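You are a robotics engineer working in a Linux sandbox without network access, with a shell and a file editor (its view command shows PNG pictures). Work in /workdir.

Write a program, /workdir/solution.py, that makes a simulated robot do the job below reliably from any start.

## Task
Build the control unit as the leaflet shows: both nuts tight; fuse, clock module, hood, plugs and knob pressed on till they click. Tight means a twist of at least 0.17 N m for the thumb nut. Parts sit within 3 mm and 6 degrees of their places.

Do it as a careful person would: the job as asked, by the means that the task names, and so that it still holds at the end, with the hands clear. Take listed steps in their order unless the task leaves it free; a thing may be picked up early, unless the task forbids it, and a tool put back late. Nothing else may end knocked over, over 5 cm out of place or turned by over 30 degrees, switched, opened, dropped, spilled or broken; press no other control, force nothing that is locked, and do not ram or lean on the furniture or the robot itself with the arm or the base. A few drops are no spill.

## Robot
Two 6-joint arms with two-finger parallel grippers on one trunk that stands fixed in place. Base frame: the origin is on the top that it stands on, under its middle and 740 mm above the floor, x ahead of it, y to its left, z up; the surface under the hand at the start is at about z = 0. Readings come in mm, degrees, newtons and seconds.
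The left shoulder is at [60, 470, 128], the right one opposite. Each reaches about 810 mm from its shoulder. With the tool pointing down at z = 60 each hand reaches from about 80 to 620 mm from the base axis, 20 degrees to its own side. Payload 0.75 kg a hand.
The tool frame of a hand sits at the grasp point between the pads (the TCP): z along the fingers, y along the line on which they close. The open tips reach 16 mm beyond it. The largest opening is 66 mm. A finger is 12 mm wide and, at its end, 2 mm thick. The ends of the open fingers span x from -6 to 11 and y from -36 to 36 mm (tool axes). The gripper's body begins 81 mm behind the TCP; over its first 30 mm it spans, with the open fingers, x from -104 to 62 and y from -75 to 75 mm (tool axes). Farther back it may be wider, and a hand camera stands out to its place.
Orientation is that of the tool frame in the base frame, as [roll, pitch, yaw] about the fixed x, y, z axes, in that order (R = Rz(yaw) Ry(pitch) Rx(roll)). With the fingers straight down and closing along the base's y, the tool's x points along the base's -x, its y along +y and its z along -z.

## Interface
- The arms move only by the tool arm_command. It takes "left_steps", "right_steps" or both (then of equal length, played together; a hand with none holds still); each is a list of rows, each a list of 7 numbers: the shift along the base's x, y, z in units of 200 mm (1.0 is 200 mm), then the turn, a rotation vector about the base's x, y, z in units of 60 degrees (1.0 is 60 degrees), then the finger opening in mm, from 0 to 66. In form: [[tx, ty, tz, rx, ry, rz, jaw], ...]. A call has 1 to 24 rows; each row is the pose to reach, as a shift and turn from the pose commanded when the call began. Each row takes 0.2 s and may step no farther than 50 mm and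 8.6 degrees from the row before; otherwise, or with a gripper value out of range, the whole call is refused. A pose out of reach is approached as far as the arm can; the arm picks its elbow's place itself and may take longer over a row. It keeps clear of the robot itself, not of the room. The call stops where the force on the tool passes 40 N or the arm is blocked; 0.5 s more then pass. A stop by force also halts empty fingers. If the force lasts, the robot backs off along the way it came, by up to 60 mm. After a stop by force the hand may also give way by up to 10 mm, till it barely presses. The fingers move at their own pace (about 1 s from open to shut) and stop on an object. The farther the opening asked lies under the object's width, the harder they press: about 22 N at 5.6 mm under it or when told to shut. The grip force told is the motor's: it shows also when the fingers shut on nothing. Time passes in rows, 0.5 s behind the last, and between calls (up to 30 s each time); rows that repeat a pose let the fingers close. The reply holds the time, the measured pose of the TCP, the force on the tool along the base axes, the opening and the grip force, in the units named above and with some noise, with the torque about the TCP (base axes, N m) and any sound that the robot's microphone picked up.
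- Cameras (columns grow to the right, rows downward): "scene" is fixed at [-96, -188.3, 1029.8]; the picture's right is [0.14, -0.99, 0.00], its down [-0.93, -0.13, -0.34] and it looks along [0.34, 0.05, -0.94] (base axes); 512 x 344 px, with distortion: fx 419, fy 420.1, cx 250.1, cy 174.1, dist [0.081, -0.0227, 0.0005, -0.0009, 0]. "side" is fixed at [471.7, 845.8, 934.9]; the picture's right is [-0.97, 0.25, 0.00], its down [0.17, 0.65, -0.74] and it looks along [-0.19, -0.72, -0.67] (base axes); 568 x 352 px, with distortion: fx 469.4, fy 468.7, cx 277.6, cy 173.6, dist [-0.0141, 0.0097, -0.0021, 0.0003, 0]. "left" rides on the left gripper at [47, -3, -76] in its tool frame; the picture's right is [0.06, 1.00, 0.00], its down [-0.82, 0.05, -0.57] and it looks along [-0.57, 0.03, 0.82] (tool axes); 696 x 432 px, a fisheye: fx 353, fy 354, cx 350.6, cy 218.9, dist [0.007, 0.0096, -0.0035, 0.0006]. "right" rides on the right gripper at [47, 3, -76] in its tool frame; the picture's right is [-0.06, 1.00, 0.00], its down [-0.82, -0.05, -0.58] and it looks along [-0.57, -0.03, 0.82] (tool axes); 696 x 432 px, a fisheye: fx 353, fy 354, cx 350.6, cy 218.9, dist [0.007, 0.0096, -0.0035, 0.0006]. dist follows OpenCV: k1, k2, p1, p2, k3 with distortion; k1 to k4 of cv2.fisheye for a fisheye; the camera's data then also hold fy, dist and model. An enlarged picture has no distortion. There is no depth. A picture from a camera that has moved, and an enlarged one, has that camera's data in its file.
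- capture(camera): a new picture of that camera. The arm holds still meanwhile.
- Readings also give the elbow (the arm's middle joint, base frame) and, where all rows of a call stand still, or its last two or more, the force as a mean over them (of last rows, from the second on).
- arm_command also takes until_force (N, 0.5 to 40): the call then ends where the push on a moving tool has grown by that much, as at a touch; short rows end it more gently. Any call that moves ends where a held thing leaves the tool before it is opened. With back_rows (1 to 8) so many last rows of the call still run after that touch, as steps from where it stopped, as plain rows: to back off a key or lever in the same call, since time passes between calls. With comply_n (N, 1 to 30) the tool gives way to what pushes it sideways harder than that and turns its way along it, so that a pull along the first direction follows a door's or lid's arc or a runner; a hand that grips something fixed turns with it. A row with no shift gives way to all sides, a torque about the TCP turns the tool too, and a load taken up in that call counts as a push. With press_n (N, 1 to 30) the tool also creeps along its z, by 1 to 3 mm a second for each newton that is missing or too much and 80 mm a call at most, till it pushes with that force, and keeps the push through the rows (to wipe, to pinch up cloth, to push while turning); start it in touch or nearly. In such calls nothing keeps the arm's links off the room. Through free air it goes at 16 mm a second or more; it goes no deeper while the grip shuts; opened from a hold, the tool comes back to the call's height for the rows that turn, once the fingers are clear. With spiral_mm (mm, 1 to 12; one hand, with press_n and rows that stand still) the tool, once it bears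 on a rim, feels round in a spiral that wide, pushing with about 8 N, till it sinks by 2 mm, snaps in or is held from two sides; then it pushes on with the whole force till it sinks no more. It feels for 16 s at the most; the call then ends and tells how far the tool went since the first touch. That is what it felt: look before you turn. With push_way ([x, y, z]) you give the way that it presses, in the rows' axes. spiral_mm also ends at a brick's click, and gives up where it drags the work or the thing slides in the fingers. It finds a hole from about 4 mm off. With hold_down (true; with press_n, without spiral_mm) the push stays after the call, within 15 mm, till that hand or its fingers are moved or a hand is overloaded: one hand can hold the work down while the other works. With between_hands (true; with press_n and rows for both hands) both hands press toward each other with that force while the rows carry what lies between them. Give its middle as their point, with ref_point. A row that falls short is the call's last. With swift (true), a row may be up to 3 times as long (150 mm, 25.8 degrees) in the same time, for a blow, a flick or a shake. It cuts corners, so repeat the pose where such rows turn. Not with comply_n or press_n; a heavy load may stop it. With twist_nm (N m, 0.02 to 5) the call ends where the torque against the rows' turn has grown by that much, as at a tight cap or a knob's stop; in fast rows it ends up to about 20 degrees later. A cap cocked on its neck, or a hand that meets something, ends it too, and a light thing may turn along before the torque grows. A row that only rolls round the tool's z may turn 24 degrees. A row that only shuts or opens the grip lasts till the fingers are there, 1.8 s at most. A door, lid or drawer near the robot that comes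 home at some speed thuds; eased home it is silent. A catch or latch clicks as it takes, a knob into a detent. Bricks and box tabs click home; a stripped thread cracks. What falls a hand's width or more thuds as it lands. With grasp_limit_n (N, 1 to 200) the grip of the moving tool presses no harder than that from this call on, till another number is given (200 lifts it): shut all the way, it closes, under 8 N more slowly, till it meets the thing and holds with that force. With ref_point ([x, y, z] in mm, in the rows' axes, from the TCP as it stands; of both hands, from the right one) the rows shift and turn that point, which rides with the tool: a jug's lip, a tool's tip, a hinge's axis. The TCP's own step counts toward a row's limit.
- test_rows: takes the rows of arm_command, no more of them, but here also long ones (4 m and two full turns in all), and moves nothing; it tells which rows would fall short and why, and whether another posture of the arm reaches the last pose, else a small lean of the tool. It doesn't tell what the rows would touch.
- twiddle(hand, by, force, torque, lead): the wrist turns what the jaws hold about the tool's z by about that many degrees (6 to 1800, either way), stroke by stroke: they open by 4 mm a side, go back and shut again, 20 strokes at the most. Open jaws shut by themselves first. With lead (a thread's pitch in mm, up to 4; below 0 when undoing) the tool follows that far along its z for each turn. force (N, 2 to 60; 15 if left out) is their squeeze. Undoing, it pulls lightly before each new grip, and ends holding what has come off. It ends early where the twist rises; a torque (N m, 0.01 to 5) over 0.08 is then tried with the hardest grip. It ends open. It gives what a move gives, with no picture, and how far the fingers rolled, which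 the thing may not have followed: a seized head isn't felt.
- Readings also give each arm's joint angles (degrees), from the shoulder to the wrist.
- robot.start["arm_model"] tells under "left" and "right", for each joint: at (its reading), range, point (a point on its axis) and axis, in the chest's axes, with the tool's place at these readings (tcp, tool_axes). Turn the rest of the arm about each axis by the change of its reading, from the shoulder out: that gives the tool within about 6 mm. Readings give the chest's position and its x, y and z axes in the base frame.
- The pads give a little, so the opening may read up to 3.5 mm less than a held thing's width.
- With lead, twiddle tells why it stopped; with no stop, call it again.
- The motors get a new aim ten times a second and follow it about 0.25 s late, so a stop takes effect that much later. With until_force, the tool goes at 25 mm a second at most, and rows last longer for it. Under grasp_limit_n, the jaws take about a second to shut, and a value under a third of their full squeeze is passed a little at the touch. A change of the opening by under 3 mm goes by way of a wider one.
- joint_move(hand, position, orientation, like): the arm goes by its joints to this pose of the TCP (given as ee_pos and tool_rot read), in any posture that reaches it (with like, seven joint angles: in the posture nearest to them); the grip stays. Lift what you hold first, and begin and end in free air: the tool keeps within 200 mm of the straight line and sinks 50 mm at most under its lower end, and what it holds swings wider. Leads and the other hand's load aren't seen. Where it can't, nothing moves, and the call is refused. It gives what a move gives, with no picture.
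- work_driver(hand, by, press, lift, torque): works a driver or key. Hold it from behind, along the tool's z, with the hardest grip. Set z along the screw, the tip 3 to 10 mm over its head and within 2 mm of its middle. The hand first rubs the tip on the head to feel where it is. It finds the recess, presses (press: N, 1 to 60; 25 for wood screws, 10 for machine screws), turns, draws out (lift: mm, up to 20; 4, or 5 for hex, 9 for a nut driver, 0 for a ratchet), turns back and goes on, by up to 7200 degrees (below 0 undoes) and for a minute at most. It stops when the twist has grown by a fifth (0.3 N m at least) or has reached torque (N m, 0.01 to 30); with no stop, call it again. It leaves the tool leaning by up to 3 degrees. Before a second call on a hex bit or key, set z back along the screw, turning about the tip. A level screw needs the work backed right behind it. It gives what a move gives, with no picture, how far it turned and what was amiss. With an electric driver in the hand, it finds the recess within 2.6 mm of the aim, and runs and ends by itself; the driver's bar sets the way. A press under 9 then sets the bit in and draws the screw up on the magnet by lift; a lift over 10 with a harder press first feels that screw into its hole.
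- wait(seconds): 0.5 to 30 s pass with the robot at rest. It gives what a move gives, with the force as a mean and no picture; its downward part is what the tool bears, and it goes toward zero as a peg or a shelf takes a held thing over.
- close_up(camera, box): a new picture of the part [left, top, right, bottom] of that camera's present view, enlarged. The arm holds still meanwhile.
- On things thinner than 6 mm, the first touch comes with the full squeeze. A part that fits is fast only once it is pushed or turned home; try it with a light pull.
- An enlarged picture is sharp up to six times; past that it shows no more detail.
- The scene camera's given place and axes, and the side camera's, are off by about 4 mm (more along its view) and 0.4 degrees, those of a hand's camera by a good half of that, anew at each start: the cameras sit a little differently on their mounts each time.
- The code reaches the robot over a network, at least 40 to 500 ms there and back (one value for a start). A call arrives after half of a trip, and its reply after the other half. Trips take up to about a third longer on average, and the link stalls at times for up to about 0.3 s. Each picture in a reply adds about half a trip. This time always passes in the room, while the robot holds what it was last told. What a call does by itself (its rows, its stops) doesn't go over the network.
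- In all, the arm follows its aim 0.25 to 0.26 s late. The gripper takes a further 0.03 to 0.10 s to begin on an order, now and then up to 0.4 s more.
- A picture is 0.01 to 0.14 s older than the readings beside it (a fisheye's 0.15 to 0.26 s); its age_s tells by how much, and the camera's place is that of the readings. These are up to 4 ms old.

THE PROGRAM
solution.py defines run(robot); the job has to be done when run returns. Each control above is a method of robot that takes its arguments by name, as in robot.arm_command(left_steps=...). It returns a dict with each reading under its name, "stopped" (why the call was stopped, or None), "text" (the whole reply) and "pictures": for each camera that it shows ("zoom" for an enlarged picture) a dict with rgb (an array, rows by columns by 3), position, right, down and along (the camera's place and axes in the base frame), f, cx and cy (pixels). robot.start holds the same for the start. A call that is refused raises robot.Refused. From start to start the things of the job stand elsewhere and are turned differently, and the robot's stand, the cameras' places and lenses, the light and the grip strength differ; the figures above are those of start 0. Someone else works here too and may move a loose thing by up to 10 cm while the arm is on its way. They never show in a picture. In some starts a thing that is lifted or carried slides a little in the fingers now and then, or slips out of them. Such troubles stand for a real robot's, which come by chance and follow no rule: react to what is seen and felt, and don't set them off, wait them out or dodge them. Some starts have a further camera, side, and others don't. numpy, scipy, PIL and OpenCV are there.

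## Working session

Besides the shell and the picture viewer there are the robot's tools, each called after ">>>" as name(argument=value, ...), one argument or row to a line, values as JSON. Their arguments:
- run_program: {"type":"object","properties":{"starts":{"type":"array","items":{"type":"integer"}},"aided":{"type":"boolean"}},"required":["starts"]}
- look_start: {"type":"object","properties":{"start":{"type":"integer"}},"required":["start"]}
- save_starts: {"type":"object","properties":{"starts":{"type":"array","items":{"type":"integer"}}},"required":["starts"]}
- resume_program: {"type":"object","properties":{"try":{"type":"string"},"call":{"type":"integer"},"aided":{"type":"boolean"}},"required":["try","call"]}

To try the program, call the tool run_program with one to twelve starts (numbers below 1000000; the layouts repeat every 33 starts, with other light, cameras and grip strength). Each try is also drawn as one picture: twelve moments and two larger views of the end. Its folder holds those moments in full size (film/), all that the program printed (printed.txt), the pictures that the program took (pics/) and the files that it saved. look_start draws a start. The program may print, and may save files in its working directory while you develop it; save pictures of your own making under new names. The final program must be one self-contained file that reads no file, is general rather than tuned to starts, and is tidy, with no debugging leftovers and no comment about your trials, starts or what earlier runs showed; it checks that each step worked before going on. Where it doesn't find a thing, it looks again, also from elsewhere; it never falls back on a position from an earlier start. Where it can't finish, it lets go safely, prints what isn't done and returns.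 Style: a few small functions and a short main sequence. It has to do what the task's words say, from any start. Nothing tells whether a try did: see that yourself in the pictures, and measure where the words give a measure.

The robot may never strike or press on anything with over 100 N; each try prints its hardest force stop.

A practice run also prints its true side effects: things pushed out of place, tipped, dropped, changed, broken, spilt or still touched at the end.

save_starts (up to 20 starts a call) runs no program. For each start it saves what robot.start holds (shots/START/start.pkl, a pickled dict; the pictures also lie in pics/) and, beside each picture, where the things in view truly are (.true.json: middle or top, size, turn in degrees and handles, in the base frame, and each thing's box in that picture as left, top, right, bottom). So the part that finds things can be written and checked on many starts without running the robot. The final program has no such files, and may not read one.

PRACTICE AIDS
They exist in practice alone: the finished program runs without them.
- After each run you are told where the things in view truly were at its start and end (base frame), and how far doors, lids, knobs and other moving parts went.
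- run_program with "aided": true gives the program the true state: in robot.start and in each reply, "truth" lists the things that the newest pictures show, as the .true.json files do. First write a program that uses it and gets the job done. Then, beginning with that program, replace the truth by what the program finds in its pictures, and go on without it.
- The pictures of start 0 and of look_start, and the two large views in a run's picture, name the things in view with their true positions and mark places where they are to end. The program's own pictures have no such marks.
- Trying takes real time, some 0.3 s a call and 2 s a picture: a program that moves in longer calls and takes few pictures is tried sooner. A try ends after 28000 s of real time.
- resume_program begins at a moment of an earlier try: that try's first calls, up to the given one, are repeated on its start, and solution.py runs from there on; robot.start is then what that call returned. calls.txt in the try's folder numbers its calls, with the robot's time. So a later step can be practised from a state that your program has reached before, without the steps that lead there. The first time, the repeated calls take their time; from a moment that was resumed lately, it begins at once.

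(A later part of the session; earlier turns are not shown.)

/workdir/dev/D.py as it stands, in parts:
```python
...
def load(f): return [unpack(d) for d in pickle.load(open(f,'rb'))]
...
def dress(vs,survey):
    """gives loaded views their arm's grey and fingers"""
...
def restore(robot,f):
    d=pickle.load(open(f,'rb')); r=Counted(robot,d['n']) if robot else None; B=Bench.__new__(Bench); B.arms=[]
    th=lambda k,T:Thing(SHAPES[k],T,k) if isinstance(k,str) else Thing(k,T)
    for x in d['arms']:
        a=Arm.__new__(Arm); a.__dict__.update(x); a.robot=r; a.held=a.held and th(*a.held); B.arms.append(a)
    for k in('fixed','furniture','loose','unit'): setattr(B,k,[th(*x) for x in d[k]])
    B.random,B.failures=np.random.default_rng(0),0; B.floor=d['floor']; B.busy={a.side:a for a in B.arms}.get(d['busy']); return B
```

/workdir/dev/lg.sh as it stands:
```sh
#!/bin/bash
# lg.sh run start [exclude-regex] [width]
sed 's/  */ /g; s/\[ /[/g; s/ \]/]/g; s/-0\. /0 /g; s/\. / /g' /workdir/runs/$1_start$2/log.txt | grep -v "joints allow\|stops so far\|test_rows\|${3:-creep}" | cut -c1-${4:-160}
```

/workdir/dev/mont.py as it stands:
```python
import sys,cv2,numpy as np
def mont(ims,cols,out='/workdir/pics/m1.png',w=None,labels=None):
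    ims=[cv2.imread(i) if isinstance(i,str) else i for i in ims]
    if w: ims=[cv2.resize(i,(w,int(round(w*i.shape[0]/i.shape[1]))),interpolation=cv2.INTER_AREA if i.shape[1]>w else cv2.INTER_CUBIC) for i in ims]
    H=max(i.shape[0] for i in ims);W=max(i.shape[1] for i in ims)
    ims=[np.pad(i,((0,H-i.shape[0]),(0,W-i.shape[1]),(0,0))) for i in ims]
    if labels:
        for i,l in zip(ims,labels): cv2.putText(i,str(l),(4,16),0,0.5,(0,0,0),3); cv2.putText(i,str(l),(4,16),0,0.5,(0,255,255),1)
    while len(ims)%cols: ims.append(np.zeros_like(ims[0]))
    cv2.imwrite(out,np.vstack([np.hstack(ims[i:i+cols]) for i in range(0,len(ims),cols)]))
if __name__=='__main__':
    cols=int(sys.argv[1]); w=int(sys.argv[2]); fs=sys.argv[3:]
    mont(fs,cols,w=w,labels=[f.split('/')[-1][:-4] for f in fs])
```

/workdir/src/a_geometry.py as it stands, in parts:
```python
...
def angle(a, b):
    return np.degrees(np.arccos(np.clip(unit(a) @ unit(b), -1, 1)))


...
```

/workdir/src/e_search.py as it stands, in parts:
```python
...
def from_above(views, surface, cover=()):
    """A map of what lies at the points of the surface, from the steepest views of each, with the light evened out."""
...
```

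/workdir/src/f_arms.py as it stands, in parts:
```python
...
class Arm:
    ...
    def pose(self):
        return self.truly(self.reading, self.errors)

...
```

```bash
cd /workdir && dev/lg.sh 022 1 "creep\|bear" 140 | tail -8; for s in 0 2 6 9; do dev/lg.sh 022 $s "creep" 110 | awk '/checkpoint 11 /{f=1} /checkpoint 12 /{f=0} f' | grep -v "examine\|hover\|shut\|checkp\|survey" | tail -14; echo; done; cd runs; python3 ../dev/mont.py 3 480 022_start1/p054* 022_start1/p055* $(ls 022_start1/p*examine* | tail -1) 022_start7/p128* 022_start7/p129* $(grep -A6 "checkpoint 11" 022_start9/log.txt >/dev/null; ls 022_start9/p11[6-7]*track* | head -1)
```

```text
track [4.7 1.6 0.1 0 -0.2 -3.8] 0.71 [p93]
placed [-0.5 0.1 -1.4 1.3 0.2 -4.] 0.79 0.50 [p94]
checkpoint 10 call 759 clock 1212.40
TROUBLE nut: there is no way to grasp the nut
survey -0.25 tray:0.39 foam:0.52 rack:0.61 hood:0.54 gree:0.60 oran:0.56 knob:0.41 nut:0.33
track [-0.7 -0.6 -0.7 -0.1 0.3 -0.2] 0.54 [p95]
placed [1.9 -2 1.8 -0.9 -3.9 3.8] 0.14 0.01 [p96]
TROUBLE nut: there is no way to grasp the nut
track [-1.4 -1 -0.3 -0.1 0.1 -0.1] 0.77 [p134]
guide [0 0 0 0 0 0.] 0.00
 close in 1.03 [-1.5 -0.8 -0.3 1.2 -1.1 -0.1]
 close in 1.02 [-0.6 0.6 1.4 0.3 -0.6 -0.]
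 close in 1.39 [0.3 -0.4 3.5 0.8 -0.6 0.1]
 close in 1.53 [-0.2 0 2.9 0.9 -0.8 0.2]
 close in 0.88 [-0.2 -0.5 0.5 0.8 -0.6 -0.]
 bear 1.77 [-0.4, 0.9, 2.4]
 bear 0.77 [0.6, 1.4, 4.7]
 ** heard: snap
 bear 0.28 [0.5, 0.4, 8.6]
home 0.78 [0.5, 0.4, 8.6]
track [0.1 0.8 -0.1 0 0 0.1] 0.68 [p135]
placed [-0.2 -0.3 -0.3 -0.3 0.6 -0.1] 0.75 0.74 [p136]

track [-0.6 -1.1 0.1 0 0.1 0.] 0.66 [p131]
guide [0 0 0 0 0 0.] 0.00
 close in 1.04 [-0.4 0.6 0.6 -1.1 0 -0.]
 close in 1.38 [-0.4 0.7 0.8 -0.8 0.4 0.3]
 close in 0.30 [-0.4 -0.2 0.4 -0.1 -0.3 -0.]
 bear 2.86 [9.6, 10.0, -0.5]
 bear 1.37 [9.1, 8.4, 1.5]
 bear 1.17 [5.7, 4.0, 1.0]
 bear 0.97 [6.0, 6.6, 3.7]
 ** heard: snap
 bear 0.87 [6.9, 6.9, 5.1]
home 1.37 [6.9, 6.9, 5.1]
track [1.1 0.8 0 0 -0.1 0.1] 0.47 0.16 0.25 0.09 0.18 0.18 0.16 0.16 0.01 [p132]
placed [0.4 0.3 0.7 0 -0.2 -0.] 0.56 0.54 [p133]

in hand [1.7 0.3 3.3 0.3 3.2 -0.2] 0.76 57.30 [p125]
track [-1.4 0.2 -0.1 0 0 0.1] 0.62 [p126]
guide [0 0 0 0 0 0.] 0.00
 close in 1.01 [0.1 -0.7 -1 0 0.3 -0.2]
 close in 0.77 [-0.4 -0.2 0.7 0.6 -0.6 -0.1]
 bear 0.66 [1.7, 0.5, 3.4]
 bear 0.25 [0.4, 0.1, 3.9]
in hand [0.5 0 0.3 0 0.9 -0.] 0.79 57.30 [p127]
probe [0.2 0.1 0.8 0 -0.3 0.1] [4 4.4] [0.4, 0.1, 3.9]
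 ** heard: snap
 bear 5.62 [0.0, -2.8, 13.0]
home -0.38 [0.0, -2.8, 13.0]
track [-0.1 -1.5 0 0 0 0.5] 0.67 [p128]
placed [0.3 1.9 0.2 -0.1 0.5 -0.6] 0.75 0.74 [p129]

in hand [-0.2 0.3 -0.1 0 0.1 -0.1] 0.83 57.00 [p116]
track [0.6 -0.1 -0.2 0 0 -0.1] 0.78 [p117]
guide [0 0 0 0 0 0.] 0.00
 close in 0.69 [-0.3 -0.2 0.8 0 -0.6 -0.1]
 bear 1.09 [0.4, 1.1, 2.5]
 bear -0.12 [-0.3, 1.4, 4.1]
in hand [0 0 0.1 0 0 0.1] 0.79 57.00 [p118]
probe [-0.1 -0.3 0.5 0.1 -0.5 -0.1] [4.2 4.9] [-0.3, 1.4, 4.1]
 ** heard: snap
 bear 5.79 [0.8, 0.3, 14.1]
home -0.21 [0.8, 0.3, 14.1]
track [0.1 0 -0.1 0 0 0.2] 0.66 [p119]
placed [-0.4 0 -0.2 -0.3 0.1 -0.2] 0.77 0.77 [p120]
```

View /workdir/pics/m1.png

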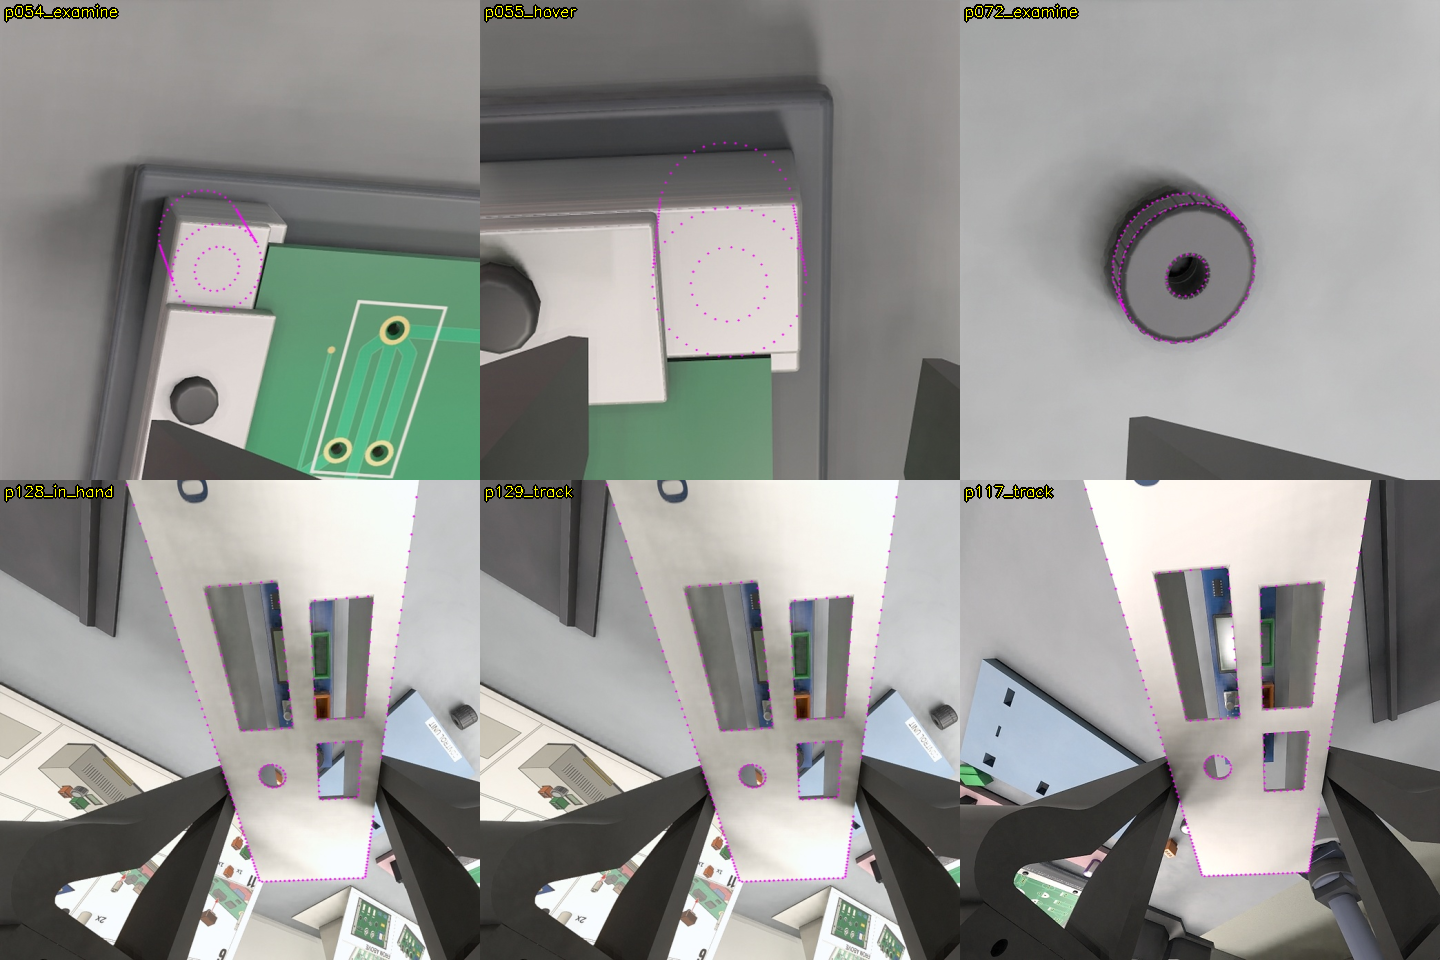

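```bash
cd /tmp/w && cat > dbg3.py <<'E'
import sys; sys.path[:0]=['/workdir/dev']
from D import *
from mont import mont
B=restore(None,'/workdir/runs/022_start1/ck_7.pkl')
for t in B.loose: print(t.kind,t.centre,round(angle(t.pose[:3,2],Z)))
B=restore(None,'/workdir/runs/022_start1/ck_10.pkl')
for t in B.loose+B.furniture: print(t.kind,t.centre,round(angle(t.pose[:3,2],Z)))
ims=[]
for s in (0,1,2,3,4,5,6,7,9,10,11,14):
    sv=load(f'/workdir/data/survey{s}.pkl'); dress(sv,sv)
    m=from_above(sv,MAP+Z*20); im=(np.clip(m*0.5,0,1)**0.8*255).astype(np.uint8)[...,::-1].copy()
    for y in (280,300,340): im[:,int((y+680)/2)]=(0,0,255)
    ims.append(im[::-1,::-1][30:330,:160])
    P=pickle.load(open(f'/workdir/data/cloud{s}.pkl','rb')); P=P[(P[:,1]>290)&(P[:,2]>14)&(P[:,0]<460)&(P[:,0]>150)]
    print(s,len(P),np.percentile(P,[5,95],axis=0).round().tolist() if len(P) else '')
mont(ims,6,w=240)
E
python3 dbg3.py; cd /workdir; for s in 0 1 2 3 4 5 6 7 9 11; do grep "^hover" runs/022_start$s/log.txt | sed 's/.*\] \([0-9.]*\) tilt.*/\1/' | sort -n | head -3 | tr '\n' ' '; echo -n "| "; done; echo;  for s in 0 1 2 3 4 5 6 7 9 11; do grep "^in hand" runs/022_start$s/log.txt | sed 's/.*\] \([0-9.]*\) .*\[p.*/\1/' | sort -n | head -3 | tr '\n' ' '; echo -n "| "; done
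```

```text
hood [ 305.99 -532.76   37.77] 1
display board [ 245.71 -293.69   27.77] 0
nut [ 233.77 -102.16    6.31] 2
orange plug [349.56 -94.83  12.  ] 1
green plug [119.99 105.51  13.23] 0
knob [ 456.99 -104.58    6.97] 5
spacer [219.57 326.12  12.14] 85
nut [  62.57 -637.46   20.5 ] 68
hood [ 306.09 -532.77   38.07] 1
green plug [119.69 105.56  12.89] 1
orange plug [349.44 -94.92  12.09] 1
knob [ 456.93 -104.66    6.85] 5
nut [  62.7  -640.56   18.79] 64
tray [322.73  87.49   6.98] 0
foam [327.29 234.32  23.43] 0
rack [ 323.44 -300.07    5.66] 0
0 11 [[313.0, 291.0, 24.0], [414.0, 436.0, 41.0]]
1 16 [[318.0, 319.0, 20.0], [344.0, 350.0, 27.0]]
2 25 [[235.0, 291.0, 20.0], [421.0, 455.0, 46.0]]
3 7 [[248.0, 294.0, 22.0], [366.0, 408.0, 38.0]]
4 6 [[205.0, 364.0, 16.0], [316.0, 391.0, 26.0]]
5 42 [[217.0, 321.0, 18.0], [328.0, 600.0, 28.0]]
6 13 [[287.0, 298.0, 25.0], [412.0, 423.0, 51.0]]
7 21 [[232.0, 300.0, 24.0], [380.0, 382.0, 46.0]]
9 12 [[305.0, 290.0, 24.0], [413.0, 391.0, 40.0]]
10 15 [[249.0, 294.0, 26.0], [425.0, 448.0, 51.0]]
11 11 [[212.0, 296.0, 18.0], [423.0, 495.0, 42.0]]
14 24 [[254.0, 295.0, 16.0], [452.0, 427.0, 50.0]]
0.66 0.74 0.75 | 0.48 0.73 0.74 | 0.66 0.67 0.74 | 0.62 0.73 0.75 | 0.62 0.67 0.73 | 0.63 0.85 0.91 | 0.66 0.68 0.68 | 0.67 0.72 0.73 | 0.67 0.71 0.73 | 0.65 0.74 0.74 | 
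0.61 0.63 0.64 | 0.58 0.67 0.70 | 0.57 0.61 0.67 | 0.67 0.70 0.71 | 0.68 0.68 0.72 | 0.70 0.71 0.77 | 0.60 0.60 0.67 | 0.68 0.68 0.70 | 0.65 0.69 0.70 | 0.67 0.70 0.72 | 
```

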